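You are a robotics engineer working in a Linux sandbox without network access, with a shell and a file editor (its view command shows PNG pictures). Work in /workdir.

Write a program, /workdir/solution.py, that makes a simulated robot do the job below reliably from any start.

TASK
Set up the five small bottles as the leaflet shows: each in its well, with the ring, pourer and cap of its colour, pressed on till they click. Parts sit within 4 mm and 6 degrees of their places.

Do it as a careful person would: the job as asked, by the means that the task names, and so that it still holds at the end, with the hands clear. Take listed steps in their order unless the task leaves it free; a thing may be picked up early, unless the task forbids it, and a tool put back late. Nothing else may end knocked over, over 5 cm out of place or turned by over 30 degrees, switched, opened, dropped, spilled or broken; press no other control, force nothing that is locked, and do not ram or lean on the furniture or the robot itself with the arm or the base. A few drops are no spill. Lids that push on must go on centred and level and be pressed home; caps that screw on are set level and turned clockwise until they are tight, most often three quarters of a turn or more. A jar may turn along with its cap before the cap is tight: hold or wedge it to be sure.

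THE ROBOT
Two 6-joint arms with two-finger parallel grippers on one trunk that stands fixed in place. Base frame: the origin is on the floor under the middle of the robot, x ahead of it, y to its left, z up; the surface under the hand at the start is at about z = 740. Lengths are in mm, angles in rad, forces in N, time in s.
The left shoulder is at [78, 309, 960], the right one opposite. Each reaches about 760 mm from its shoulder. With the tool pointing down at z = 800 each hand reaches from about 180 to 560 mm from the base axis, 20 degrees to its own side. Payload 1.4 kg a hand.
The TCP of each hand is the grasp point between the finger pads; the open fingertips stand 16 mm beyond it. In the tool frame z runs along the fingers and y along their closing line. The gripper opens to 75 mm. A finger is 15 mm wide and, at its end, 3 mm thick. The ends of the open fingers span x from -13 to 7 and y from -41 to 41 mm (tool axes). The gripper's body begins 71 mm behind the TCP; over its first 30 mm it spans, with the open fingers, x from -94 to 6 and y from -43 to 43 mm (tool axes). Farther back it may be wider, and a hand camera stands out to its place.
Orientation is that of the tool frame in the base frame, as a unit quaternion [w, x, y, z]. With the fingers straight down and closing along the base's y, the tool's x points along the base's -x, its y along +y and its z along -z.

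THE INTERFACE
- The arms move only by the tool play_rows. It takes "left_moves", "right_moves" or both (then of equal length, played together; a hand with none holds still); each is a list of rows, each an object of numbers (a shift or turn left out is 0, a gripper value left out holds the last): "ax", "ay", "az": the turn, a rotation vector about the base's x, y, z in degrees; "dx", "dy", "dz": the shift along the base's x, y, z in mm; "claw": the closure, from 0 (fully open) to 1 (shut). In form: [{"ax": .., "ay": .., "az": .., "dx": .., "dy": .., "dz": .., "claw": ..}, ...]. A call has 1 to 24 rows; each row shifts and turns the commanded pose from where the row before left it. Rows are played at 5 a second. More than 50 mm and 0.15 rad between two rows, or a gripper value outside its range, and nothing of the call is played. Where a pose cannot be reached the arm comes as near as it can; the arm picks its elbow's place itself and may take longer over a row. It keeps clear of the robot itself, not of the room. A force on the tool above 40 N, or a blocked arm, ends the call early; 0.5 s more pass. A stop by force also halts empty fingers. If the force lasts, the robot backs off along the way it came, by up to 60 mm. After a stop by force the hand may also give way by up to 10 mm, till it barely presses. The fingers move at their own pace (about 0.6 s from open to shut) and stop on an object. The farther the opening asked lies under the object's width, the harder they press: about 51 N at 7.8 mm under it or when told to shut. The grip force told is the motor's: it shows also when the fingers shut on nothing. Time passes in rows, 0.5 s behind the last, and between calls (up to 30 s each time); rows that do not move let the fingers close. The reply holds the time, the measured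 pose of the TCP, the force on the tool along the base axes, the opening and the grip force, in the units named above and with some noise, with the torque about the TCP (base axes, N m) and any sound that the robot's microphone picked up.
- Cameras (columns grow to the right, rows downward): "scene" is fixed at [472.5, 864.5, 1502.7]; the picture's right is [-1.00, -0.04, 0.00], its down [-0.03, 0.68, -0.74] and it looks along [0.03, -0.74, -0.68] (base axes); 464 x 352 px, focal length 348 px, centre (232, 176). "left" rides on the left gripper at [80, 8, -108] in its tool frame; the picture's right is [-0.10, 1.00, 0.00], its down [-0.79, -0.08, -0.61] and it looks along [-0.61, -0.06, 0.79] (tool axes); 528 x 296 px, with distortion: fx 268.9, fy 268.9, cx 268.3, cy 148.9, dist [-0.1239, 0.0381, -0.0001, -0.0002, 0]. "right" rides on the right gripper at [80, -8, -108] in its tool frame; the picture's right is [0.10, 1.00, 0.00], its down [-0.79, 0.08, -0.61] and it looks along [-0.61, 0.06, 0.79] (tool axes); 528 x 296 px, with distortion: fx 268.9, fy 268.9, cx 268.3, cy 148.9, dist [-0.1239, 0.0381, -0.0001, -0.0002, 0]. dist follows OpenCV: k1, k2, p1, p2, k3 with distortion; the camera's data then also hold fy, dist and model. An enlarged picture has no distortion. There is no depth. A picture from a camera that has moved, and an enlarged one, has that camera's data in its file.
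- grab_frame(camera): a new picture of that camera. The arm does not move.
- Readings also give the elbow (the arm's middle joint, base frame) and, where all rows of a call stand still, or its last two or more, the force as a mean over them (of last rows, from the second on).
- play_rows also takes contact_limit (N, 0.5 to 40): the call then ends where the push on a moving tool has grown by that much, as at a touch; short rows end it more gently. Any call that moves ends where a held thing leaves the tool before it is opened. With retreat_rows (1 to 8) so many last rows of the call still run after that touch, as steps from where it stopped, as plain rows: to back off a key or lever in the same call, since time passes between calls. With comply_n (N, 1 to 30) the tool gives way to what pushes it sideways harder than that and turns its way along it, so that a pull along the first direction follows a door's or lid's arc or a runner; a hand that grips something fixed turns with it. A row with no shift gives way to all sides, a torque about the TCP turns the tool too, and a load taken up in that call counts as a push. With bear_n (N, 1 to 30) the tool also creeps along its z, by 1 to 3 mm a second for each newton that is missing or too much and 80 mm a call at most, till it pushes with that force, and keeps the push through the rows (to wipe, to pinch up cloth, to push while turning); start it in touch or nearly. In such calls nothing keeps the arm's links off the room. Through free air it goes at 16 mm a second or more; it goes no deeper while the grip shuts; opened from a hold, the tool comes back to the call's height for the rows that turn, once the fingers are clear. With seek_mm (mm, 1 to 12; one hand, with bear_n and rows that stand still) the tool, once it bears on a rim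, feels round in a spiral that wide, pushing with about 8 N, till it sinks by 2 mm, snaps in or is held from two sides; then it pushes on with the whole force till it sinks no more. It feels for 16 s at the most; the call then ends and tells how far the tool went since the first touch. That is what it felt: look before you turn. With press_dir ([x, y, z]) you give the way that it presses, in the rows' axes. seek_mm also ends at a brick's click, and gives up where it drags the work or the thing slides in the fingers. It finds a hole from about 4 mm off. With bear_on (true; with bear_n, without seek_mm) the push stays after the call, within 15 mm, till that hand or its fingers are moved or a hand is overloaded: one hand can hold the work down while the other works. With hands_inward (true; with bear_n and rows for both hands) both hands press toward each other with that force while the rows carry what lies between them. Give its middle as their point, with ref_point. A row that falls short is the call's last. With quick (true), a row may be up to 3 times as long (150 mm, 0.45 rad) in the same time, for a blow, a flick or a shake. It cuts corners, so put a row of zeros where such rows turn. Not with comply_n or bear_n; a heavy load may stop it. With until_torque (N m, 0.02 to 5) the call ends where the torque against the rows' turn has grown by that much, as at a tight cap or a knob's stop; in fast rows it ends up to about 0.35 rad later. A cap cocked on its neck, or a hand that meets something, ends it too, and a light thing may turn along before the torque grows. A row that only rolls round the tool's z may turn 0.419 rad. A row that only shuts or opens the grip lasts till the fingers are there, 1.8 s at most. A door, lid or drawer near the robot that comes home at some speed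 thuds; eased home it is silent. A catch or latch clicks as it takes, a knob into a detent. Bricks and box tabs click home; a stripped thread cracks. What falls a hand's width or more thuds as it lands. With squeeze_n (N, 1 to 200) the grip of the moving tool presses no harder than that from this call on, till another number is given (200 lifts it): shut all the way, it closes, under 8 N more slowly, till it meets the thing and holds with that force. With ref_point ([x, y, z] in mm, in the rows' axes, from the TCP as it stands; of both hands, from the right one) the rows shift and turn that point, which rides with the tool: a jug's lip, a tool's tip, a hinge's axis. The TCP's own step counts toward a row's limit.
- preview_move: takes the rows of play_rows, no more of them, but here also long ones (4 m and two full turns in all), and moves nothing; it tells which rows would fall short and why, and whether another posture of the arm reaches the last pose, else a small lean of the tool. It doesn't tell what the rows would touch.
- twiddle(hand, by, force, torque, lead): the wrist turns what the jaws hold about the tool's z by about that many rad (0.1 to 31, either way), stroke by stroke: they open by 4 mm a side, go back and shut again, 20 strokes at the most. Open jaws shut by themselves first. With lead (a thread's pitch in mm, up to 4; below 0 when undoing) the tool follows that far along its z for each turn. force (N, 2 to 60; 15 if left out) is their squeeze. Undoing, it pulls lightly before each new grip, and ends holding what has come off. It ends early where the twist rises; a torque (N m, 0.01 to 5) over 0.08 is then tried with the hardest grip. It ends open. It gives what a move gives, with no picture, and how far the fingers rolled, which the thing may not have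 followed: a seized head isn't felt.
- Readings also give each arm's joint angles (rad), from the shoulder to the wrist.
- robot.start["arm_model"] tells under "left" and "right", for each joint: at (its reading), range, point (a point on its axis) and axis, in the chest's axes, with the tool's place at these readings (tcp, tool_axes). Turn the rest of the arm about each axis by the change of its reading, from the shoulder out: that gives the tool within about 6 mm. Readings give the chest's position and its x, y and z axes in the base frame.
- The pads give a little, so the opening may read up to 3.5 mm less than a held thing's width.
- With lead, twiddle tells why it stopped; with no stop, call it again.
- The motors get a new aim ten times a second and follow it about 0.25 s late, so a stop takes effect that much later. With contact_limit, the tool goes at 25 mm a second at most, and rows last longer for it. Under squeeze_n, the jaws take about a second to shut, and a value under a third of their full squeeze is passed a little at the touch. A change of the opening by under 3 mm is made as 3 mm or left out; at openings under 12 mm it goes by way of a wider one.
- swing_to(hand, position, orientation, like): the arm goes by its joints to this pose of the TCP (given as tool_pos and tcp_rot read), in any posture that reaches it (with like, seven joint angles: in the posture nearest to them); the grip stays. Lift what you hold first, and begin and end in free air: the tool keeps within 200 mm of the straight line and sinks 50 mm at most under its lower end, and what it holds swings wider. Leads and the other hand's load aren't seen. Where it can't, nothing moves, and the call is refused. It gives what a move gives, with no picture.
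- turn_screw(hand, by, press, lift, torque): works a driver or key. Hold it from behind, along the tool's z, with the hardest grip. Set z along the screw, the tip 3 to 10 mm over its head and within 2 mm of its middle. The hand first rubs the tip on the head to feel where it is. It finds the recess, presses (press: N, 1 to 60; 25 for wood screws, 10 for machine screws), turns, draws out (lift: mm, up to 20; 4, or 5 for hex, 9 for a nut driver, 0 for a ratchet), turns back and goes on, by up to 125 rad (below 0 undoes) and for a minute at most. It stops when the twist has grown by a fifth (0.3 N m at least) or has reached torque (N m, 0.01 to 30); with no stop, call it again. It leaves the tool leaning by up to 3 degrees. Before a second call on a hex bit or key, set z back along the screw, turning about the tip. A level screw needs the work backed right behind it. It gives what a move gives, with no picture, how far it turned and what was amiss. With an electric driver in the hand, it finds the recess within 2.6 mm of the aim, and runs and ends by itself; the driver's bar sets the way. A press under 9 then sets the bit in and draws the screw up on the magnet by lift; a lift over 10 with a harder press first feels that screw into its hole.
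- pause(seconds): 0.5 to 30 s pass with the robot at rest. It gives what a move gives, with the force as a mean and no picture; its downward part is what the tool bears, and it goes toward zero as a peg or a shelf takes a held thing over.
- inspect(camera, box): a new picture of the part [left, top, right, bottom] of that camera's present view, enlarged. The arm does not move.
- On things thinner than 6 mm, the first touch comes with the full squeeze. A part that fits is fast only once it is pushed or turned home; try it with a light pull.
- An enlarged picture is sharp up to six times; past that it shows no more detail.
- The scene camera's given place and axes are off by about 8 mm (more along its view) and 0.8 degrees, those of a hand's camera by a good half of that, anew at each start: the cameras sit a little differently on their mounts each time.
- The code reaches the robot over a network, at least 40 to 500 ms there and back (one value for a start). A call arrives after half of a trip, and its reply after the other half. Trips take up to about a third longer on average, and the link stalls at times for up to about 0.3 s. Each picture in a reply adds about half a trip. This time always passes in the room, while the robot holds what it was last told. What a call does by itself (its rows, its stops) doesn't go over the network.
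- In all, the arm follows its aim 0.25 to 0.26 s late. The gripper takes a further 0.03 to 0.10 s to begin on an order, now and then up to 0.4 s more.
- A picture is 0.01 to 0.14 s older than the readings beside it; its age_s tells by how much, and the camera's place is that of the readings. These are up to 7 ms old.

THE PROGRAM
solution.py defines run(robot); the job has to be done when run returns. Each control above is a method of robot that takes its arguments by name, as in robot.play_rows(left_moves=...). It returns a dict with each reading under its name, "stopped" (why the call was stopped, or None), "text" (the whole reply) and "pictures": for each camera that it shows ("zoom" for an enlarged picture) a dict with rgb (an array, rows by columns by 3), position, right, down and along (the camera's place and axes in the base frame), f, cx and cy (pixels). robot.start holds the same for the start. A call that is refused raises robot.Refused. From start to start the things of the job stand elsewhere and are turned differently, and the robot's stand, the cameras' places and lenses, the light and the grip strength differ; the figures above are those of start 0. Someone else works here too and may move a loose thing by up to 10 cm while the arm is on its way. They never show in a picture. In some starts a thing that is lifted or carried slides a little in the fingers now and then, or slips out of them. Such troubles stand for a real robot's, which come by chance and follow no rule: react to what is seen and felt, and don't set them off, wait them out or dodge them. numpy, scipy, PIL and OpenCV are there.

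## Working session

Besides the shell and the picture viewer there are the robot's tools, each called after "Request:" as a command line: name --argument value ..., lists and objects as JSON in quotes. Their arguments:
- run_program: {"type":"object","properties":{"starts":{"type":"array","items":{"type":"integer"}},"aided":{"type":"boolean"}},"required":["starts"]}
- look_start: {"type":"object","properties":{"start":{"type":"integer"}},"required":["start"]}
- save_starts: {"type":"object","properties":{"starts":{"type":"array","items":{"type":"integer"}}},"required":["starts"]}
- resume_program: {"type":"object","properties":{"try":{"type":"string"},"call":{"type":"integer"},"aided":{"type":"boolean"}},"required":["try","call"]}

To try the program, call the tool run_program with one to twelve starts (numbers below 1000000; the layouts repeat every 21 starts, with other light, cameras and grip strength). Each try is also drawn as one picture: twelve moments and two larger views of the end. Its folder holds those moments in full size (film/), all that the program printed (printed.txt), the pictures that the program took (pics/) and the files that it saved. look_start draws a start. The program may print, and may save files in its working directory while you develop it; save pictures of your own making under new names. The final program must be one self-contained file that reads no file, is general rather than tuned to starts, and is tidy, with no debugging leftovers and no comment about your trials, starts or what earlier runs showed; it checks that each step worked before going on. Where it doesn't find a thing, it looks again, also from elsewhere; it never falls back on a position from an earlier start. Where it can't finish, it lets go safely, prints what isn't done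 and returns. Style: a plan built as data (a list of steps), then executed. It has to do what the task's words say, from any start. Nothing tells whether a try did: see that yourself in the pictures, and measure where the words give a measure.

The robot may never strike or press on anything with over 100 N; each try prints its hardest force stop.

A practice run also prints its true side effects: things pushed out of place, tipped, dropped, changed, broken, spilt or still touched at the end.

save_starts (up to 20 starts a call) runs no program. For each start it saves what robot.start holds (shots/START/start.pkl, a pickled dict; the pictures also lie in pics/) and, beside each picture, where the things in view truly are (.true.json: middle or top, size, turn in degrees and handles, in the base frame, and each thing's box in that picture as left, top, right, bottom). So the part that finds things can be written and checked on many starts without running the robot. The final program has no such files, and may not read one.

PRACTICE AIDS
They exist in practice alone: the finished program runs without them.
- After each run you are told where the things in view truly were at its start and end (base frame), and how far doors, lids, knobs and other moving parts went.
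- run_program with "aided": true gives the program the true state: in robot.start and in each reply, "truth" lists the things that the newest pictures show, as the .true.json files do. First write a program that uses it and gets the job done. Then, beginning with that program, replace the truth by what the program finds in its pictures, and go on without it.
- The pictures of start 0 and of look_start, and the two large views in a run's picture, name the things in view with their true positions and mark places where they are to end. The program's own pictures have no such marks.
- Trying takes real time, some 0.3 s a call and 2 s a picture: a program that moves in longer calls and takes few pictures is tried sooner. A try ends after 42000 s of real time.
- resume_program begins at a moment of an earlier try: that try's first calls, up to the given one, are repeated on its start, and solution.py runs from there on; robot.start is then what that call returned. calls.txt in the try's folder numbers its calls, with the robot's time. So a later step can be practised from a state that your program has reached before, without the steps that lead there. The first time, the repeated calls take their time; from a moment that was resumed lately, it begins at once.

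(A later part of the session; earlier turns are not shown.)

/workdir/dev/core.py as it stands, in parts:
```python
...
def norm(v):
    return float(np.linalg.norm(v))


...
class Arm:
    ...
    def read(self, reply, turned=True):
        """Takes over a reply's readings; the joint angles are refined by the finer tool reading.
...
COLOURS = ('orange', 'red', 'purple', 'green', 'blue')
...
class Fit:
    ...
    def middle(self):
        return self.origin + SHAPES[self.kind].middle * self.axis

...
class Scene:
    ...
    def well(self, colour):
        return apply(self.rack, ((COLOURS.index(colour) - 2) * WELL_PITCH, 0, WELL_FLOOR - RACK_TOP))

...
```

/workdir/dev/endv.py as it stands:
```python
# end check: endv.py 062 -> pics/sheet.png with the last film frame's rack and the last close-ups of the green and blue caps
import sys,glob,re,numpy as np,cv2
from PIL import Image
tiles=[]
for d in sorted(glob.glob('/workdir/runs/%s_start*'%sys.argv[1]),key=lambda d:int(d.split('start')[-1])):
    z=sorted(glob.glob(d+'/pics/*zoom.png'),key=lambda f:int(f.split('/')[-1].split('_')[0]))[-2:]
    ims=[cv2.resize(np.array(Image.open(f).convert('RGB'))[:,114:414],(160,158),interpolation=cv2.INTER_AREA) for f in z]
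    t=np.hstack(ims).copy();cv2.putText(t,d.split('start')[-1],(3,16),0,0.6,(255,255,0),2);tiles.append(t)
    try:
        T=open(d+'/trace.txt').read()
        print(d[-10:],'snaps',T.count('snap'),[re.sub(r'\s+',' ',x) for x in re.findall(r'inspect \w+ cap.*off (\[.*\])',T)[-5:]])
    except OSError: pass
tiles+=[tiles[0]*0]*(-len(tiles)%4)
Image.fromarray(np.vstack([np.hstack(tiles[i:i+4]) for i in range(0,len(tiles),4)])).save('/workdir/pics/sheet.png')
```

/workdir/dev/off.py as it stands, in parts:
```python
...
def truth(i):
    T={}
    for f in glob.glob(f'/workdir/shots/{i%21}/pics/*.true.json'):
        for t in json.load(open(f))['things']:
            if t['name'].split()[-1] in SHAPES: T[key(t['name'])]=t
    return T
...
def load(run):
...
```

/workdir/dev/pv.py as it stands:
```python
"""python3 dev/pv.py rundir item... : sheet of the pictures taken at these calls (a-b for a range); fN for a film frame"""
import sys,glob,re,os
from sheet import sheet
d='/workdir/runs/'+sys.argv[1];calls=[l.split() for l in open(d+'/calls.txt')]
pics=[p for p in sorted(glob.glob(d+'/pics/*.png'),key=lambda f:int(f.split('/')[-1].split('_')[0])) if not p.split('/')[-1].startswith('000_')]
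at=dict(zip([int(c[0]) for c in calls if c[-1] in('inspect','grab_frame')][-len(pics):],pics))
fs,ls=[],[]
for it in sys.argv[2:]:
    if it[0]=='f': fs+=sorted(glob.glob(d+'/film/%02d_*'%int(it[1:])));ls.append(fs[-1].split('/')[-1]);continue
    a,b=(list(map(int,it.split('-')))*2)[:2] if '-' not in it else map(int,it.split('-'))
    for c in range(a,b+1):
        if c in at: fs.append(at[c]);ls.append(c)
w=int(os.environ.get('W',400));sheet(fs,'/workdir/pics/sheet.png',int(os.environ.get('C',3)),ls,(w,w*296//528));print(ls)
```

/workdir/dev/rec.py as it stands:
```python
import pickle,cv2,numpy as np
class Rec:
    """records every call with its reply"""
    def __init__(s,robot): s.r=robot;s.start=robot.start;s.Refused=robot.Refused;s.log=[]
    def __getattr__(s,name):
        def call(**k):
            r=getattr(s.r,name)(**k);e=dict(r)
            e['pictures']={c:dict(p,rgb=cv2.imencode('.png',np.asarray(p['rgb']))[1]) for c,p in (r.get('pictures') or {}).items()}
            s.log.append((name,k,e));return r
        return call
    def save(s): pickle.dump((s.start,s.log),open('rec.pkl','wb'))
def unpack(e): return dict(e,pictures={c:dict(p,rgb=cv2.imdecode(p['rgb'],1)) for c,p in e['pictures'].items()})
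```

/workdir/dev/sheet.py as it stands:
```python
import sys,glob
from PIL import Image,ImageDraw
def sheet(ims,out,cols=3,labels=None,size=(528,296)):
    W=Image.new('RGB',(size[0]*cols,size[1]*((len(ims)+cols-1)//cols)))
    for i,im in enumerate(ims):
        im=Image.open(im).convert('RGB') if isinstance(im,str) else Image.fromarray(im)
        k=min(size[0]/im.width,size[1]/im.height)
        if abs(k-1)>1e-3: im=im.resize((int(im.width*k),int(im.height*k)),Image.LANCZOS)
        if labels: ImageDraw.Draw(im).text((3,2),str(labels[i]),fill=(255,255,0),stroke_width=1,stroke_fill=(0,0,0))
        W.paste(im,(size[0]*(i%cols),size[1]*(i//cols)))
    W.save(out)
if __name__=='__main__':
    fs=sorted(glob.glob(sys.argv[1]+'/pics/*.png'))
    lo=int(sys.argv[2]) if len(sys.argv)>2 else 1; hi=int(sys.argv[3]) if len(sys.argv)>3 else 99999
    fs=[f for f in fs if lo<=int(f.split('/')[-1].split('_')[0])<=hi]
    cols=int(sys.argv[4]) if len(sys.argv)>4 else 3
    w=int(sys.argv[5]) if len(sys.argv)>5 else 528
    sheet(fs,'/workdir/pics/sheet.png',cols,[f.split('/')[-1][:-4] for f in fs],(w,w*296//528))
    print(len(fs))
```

View /workdir/runs/068_start100/film.png

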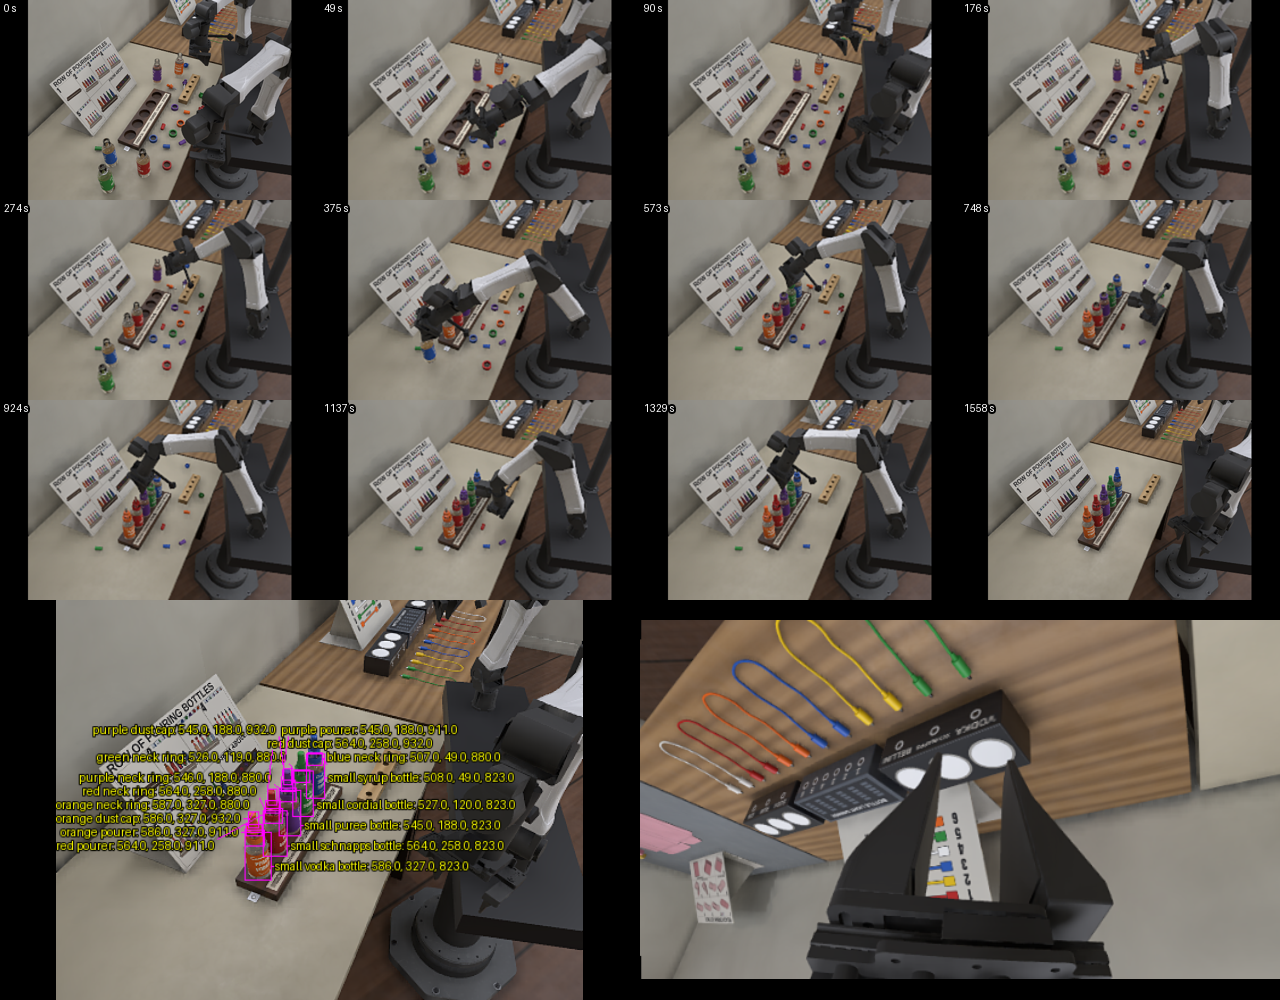

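```bash
cd /workdir/dev && cat > t37.py <<'EOF'
from off import *
END={85:[621,293,599,224,581,153,562,83,543,14],86:[582,328,564,258,546,190,527,120,508,50],87:[548,292,528,222,510,154,491,84,473,14],
88:[547,363,528,293,510,223,491,154,472,85],89:[582,327,563,258,545,188,526,119,508,50],90:[582,185,564,116,545,47,527,-21,508,-91],
91:[547,292,528,223,511,152,491,84,473,14],92:[582,257,564,188,545,118,527,48,508,-20],93:[547,292,528,223,510,153,491,84,472,14],
94:[547,363,528,293,510,225,491,154,473,85],95:[582,327,563,259,545,189,527,120,508,50],96:[547,150,527,82,512,12,491,-57,473,-126],
97:[582,186,564,117,545,48,528,-21,508,-91],98:[547,221,529,153,511,83,491,14,472,-56],99:[547,222,528,153,510,81,492,14,473,-55],
100:[586,327,564,258,545,188,527,120,508,49],101:[583,185,564,118,546,46,526,-22,509,-91],102:[548,151,528,81,510,11,492,-57,472,-126],
103:[547,221,528,152,510,82,492,14,472,-56],119:[547,222,529,153,509,81,491,14,472,-56],126:[619,222,599,153,581,81,562,13,543,-55],
147:[619,220,599,152,580,82,562,13,544,-56],20:[618,222,599,153,580,82,562,14,544,-55],41:[618,222,599,153,580,82,562,13,544,-56]}
W=defaultdict(list)
for f in open('/tmp/cks2.txt').read().split():
    n=int(f.split('start')[1].split('/')[0]);S=pickle.load(open(f,'rb'))[1].scene;T=truth(n)
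    ks=[k for k in T if k in S.things and k[0] in('bottle','ring','cap')]
    a=np.array([S.things[k].middle[:2] for k in ks]);b=np.array([T[k]['centre'][:2] for k in ks])
    ok=np.linalg.norm(a-b-np.median(a-b,0),axis=1)<8;a,b=a[ok],b[ok]
    za,zb=a@[1,1j],b@[1,1j];c=np.linalg.lstsq(np.c_[za,np.ones(len(za))],zb,rcond=None)[0]
    w=np.array([S.well(k)[:2] for k in COLOURS])@[1,1j]*c[0]+c[1];W[n%21].append(w)
    if n%21==16: print('layout 16 residual %.1f'%np.abs(za*c[0]+c[1]-zb).std(),'wells',np.c_[w.real,w.imag].round(1).tolist())
W[20]=W[0]      # the rack stands alike in both
for n,e in END.items():
    d=np.array(e).reshape(5,2)@[1,1j]-np.mean(W[n%21],0);print(n,np.abs(d).round(1),end=' | ')
EOF
python3 t37.py; cd .. && python3 dev/endv.py 068
```

```text
layout 16 residual 0.2 wells [[584.2, 327.8], [565.5, 258.2], [546.8, 188.6], [528.2, 119.0], [509.5, 49.5]]
85 [2.8 2.  0.3 0.7 0.9] | 86 [2.5 1.8 2.1 2.1 2.2] | 87 [0.9 2.3 1.6 1.8 1.1] | 88 [1.2 1.6 1.3 1.3 1.7] | 89 [2.  2.3 1.8 2.1 1.6] | 90 [2.1 1.4 1.8 2.1 2. ] | 91 [1.7 2.1 1.2 2.  1.3] | 92 [2.  1.6 1.9 1.4 2. ] | 93 [1.7 2.  1.3 1.7 1.9] | 94 [1.6 2.1 1.5 1.9 1.2] | 95 [1.7 2.4 1.7 1.5 1.5] | 96 [1.5 3.1 0.9 1.9 1.7] | 97 [2.3 1.8 2.4 1.9 2.3] | 98 [1.8 1.4 0.6 2.  2. ] | 99 [2.  2.5 2.1 1.6 2.3] | 100 [2.  1.5 2.  1.5 1.6] | 101 [1.  2.  0.8 2.  1.4] | 102 [1.  2.5 2.1 1.3 2.9] | 103 [1.7 2.  1.4 1.5 2.3] | 119 [1.8 1.4 2.7 2.  2. ] | 126 [0.9 2.2 1.7 1.3 2.3] | 147 [1.4 1.8 2.1 1.3 0.9] | 20 [1.7 2.2 2.1 1.8 1.8] | 41 [1.7 2.2 2.1 1.3 0.9] | 
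```

View /workdir/pics/sheet.png

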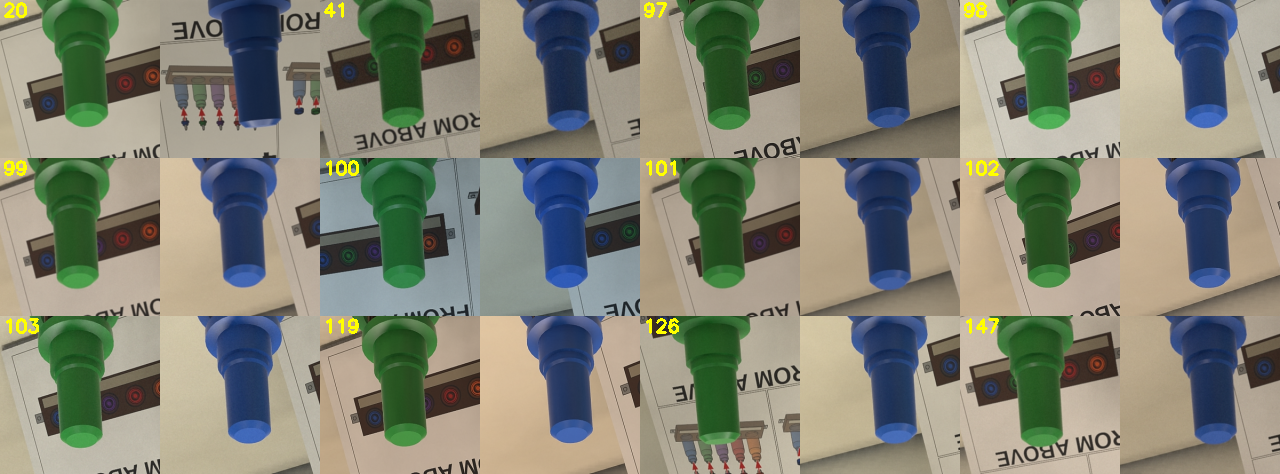

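```bash
cd /workdir; awk '$1>=900' runs/068_start98/calls.txt | awk 'NR>1{printf "%s:%s%.1f ",$1,($4=="play_rows"?"":substr($4,1,1)),$2-t}{t=$2}'; echo; cd dev; W=300 C=5 python3 pv.py 068_start98 925-1010 1078-1090 f11
```

```text
901:s0.8 902:1.2 903:i0.1 904:1.3 905:1.2 906:i0.1 907:1.7 908:1.6 909:0.8 910:1.2 911:i0.1 912:2.0 913:5.5 914:2.0 915:0.8 916:i0.1 917:1.3 918:1.8 919:0.8 920:i0.1 921:2.5 922:2.0 923:1.0 924:1.0 925:1.0 926:1.6 927:1.9 928:s0.8 929:1.6 930:6.2 931:2.0 932:0.8 933:i0.1 934:1.9 935:1.6 936:1.2 937:1.2 938:1.4 939:1.7 940:s0.8 941:1.2 942:i0.1 943:p1.4 944:i0.1 945:1.5 946:1.2 947:i0.1 948:1.5 949:1.4 950:1.2 951:i0.1 952:1.7 953:5.7 954:3.4 955:0.8 956:i0.1 957:1.5 958:0.9 959:i0.1 960:1.5 961:2.0 962:0.8 963:i0.1 964:2.1 965:2.6 966:1.0 967:1.0 968:1.0 969:1.2 970:1.4 971:3.6 972:s0.8 973:1.4 974:i0.2 975:1.4 976:1.8 977:1.8 978:2.0 979:0.8 980:1.2 981:1.0 982:1.0 983:1.0 984:1.0 985:1.4 986:1.2 987:1.8 988:3.1 989:s0.8 990:1.2 991:i0.1 992:1.3 993:1.6 994:i0.1 995:1.5 996:0.8 997:1.6 998:1.2 999:i0.1 1000:1.7 1001:5.6 1002:2.4 1003:0.8 1004:i0.1 1005:1.3 1006:2.0 1007:0.8 1008:0.8 1009:i0.1 1010:0.9 1011:2.0 1012:2.2 1013:1.0 1014:1.0 1015:1.2 1016:1.2 1017:1.4 1018:2.9 1019:s0.9 1020:1.4 1021:i0.1 1022:1.2 1023:1.7 1024:1.8 1025:2.0 1026:1.2 1027:1.0 1028:1.1 1029:1.0 1030:1.0 1031:1.4 1032:1.8 1033:3.3 1034:s0.8 1035:1.4 1036:i0.1 1037:1.3 1038:1.2 1039:i0.1 1040:1.5 1041:1.4 1042:1.2 1043:i0.1 1044:1.6 1045:5.5 1046:1.6 1047:0.8 1048:i0.1 1049:1.3 1050:2.0 1051:i0.4 1052:0.9 1053:2.0 1054:2.6 1055:1.0 1056:1.0 1057:1.1 1058:1.2 1059:1.6 1060:5.8 1061:1.2 1062:3.6 1063:s0.8 1064:1.4 1065:i0.1 1066:1.3 1067:1.6 1068:1.8 1069:2.0 1070:1.3 1071:1.0 1072:1.0 1073:1.0 1074:1.0 1075:1.0 1076:1.2 1077:1.8 1078:3.7 1079:3.2 1080:s0.8 1081:1.2 1082:i0.1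 1083:1.5 1084:s0.8 1085:1.0 1086:i0.1 1087:1.6 1088:s0.8 1089:1.0 1090:i0.1 1091:1.5 1092:s0.9 1093:1.0 1094:i0.1 1095:1.6 1096:s0.9 1097:1.0 1098:i0.1 1099:4.3 
[933, 942, 944, 947, 951, 956, 959, 963, 974, 991, 994, 999, 1004, 1009, 1082, 1086, 1090, '11_1512s.png']
```

View /workdir/pics/sheet.png

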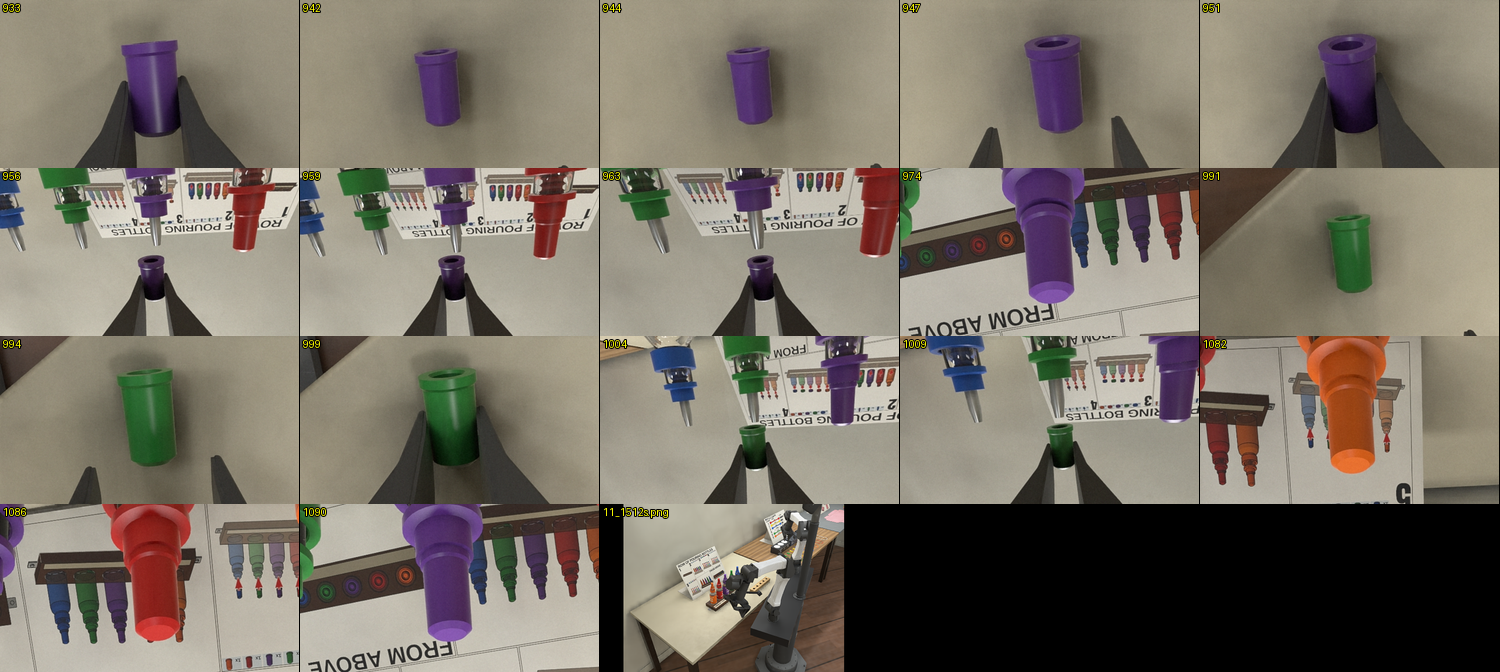

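```bash
cd /workdir && cmp solution.py runs/068_start20/solution.py && cmp solution.py runs/066_start85/solution.py && echo "solution.py = tested file"; grep -nE "^(import|from) " solution.py | tr '\n' ' '; echo; grep -nE "open\(|pickle|/workdir|truth|TODO|debug" solution.py; grep -nE '(#|""").*\b([Ss]tarts?|trials?|runs?|earlier|seeds?|layouts?)\b' solution.py; echo "--- messages in the 24 tries"; cat runs/066_*/printed.txt runs/068_*/printed.txt | sed -E 's/^the [a-z]+ [a-z]+:? //; s/the (left|right) arm /arm /; s/stopped in row [0-9]+ \([a-z]+ hand\): //; s/; the commanded.*//' | sort | uniq -c | sort -rn; grep -l "left the tool" runs/06[68]_*/printed.txt
```

```text
solution.py = tested file
2:import os 7:import itertools 8:from collections import Counter, defaultdict 9:from contextlib import suppress 10:from dataclasses import dataclass, replace 11:from functools import cached_property 13:import cv2 14:import numpy as np 15:from scipy import ndimage, optimize 16:from scipy.spatial.transform import Rotation 
470:    """A turned part. Heights run along its axis, from the face on which it sits when fitted."""
1082:    """Its frame lies in the middle well's mouth; x runs to the right as seen from the white strip."""
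--- messages in the 24 tries
     24 All five bottles are set up.
     12 it is not before the fingers
     10 did not go in; lining it up again
      9 it lies differently now
      9 it is not where it was
      6 the fingers did not close on it as they should
      6 arm was stopped: the held thing left the tool
      4 arm met something
      3 arm cannot go straight there
      2 arm strayed
      2 arm did not arrive
      1 it cannot be put in as it is held
      1 arm was stopped: the force on the tool passed its limit at 40 N (the readings are from after the stop)
      1 arm has no free way
runs/066_start85/printed.txt
runs/066_start93/printed.txt
runs/068_start101/printed.txt
runs/068_start99/printed.txt
```

View /workdir/runs/068_start98/film/11_1512s.png

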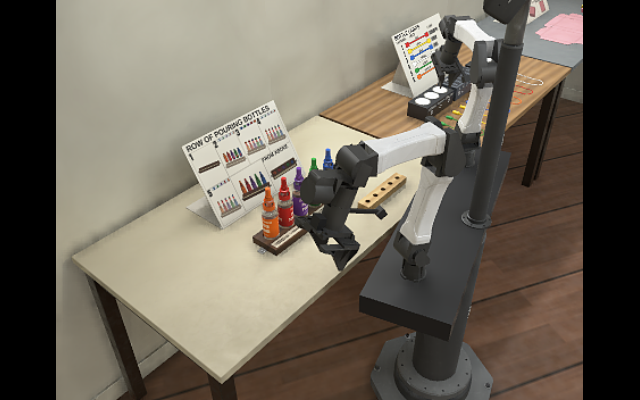

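```bash
cd /workdir && cmp solution.py dev/final_v1.py && echo identical && python3 -c "import ast;ast.parse(open('solution.py').read());print('parses')" && wc -l solution.py && grep -nE "open\(|pickle|truth|imwrite|np\.load|\.save\(" solution.py; ls runs | tail -5
```

```text
identical
parses
2304 solution.py
068_start20
068_start41
068_start97
068_start98
068_start99
```

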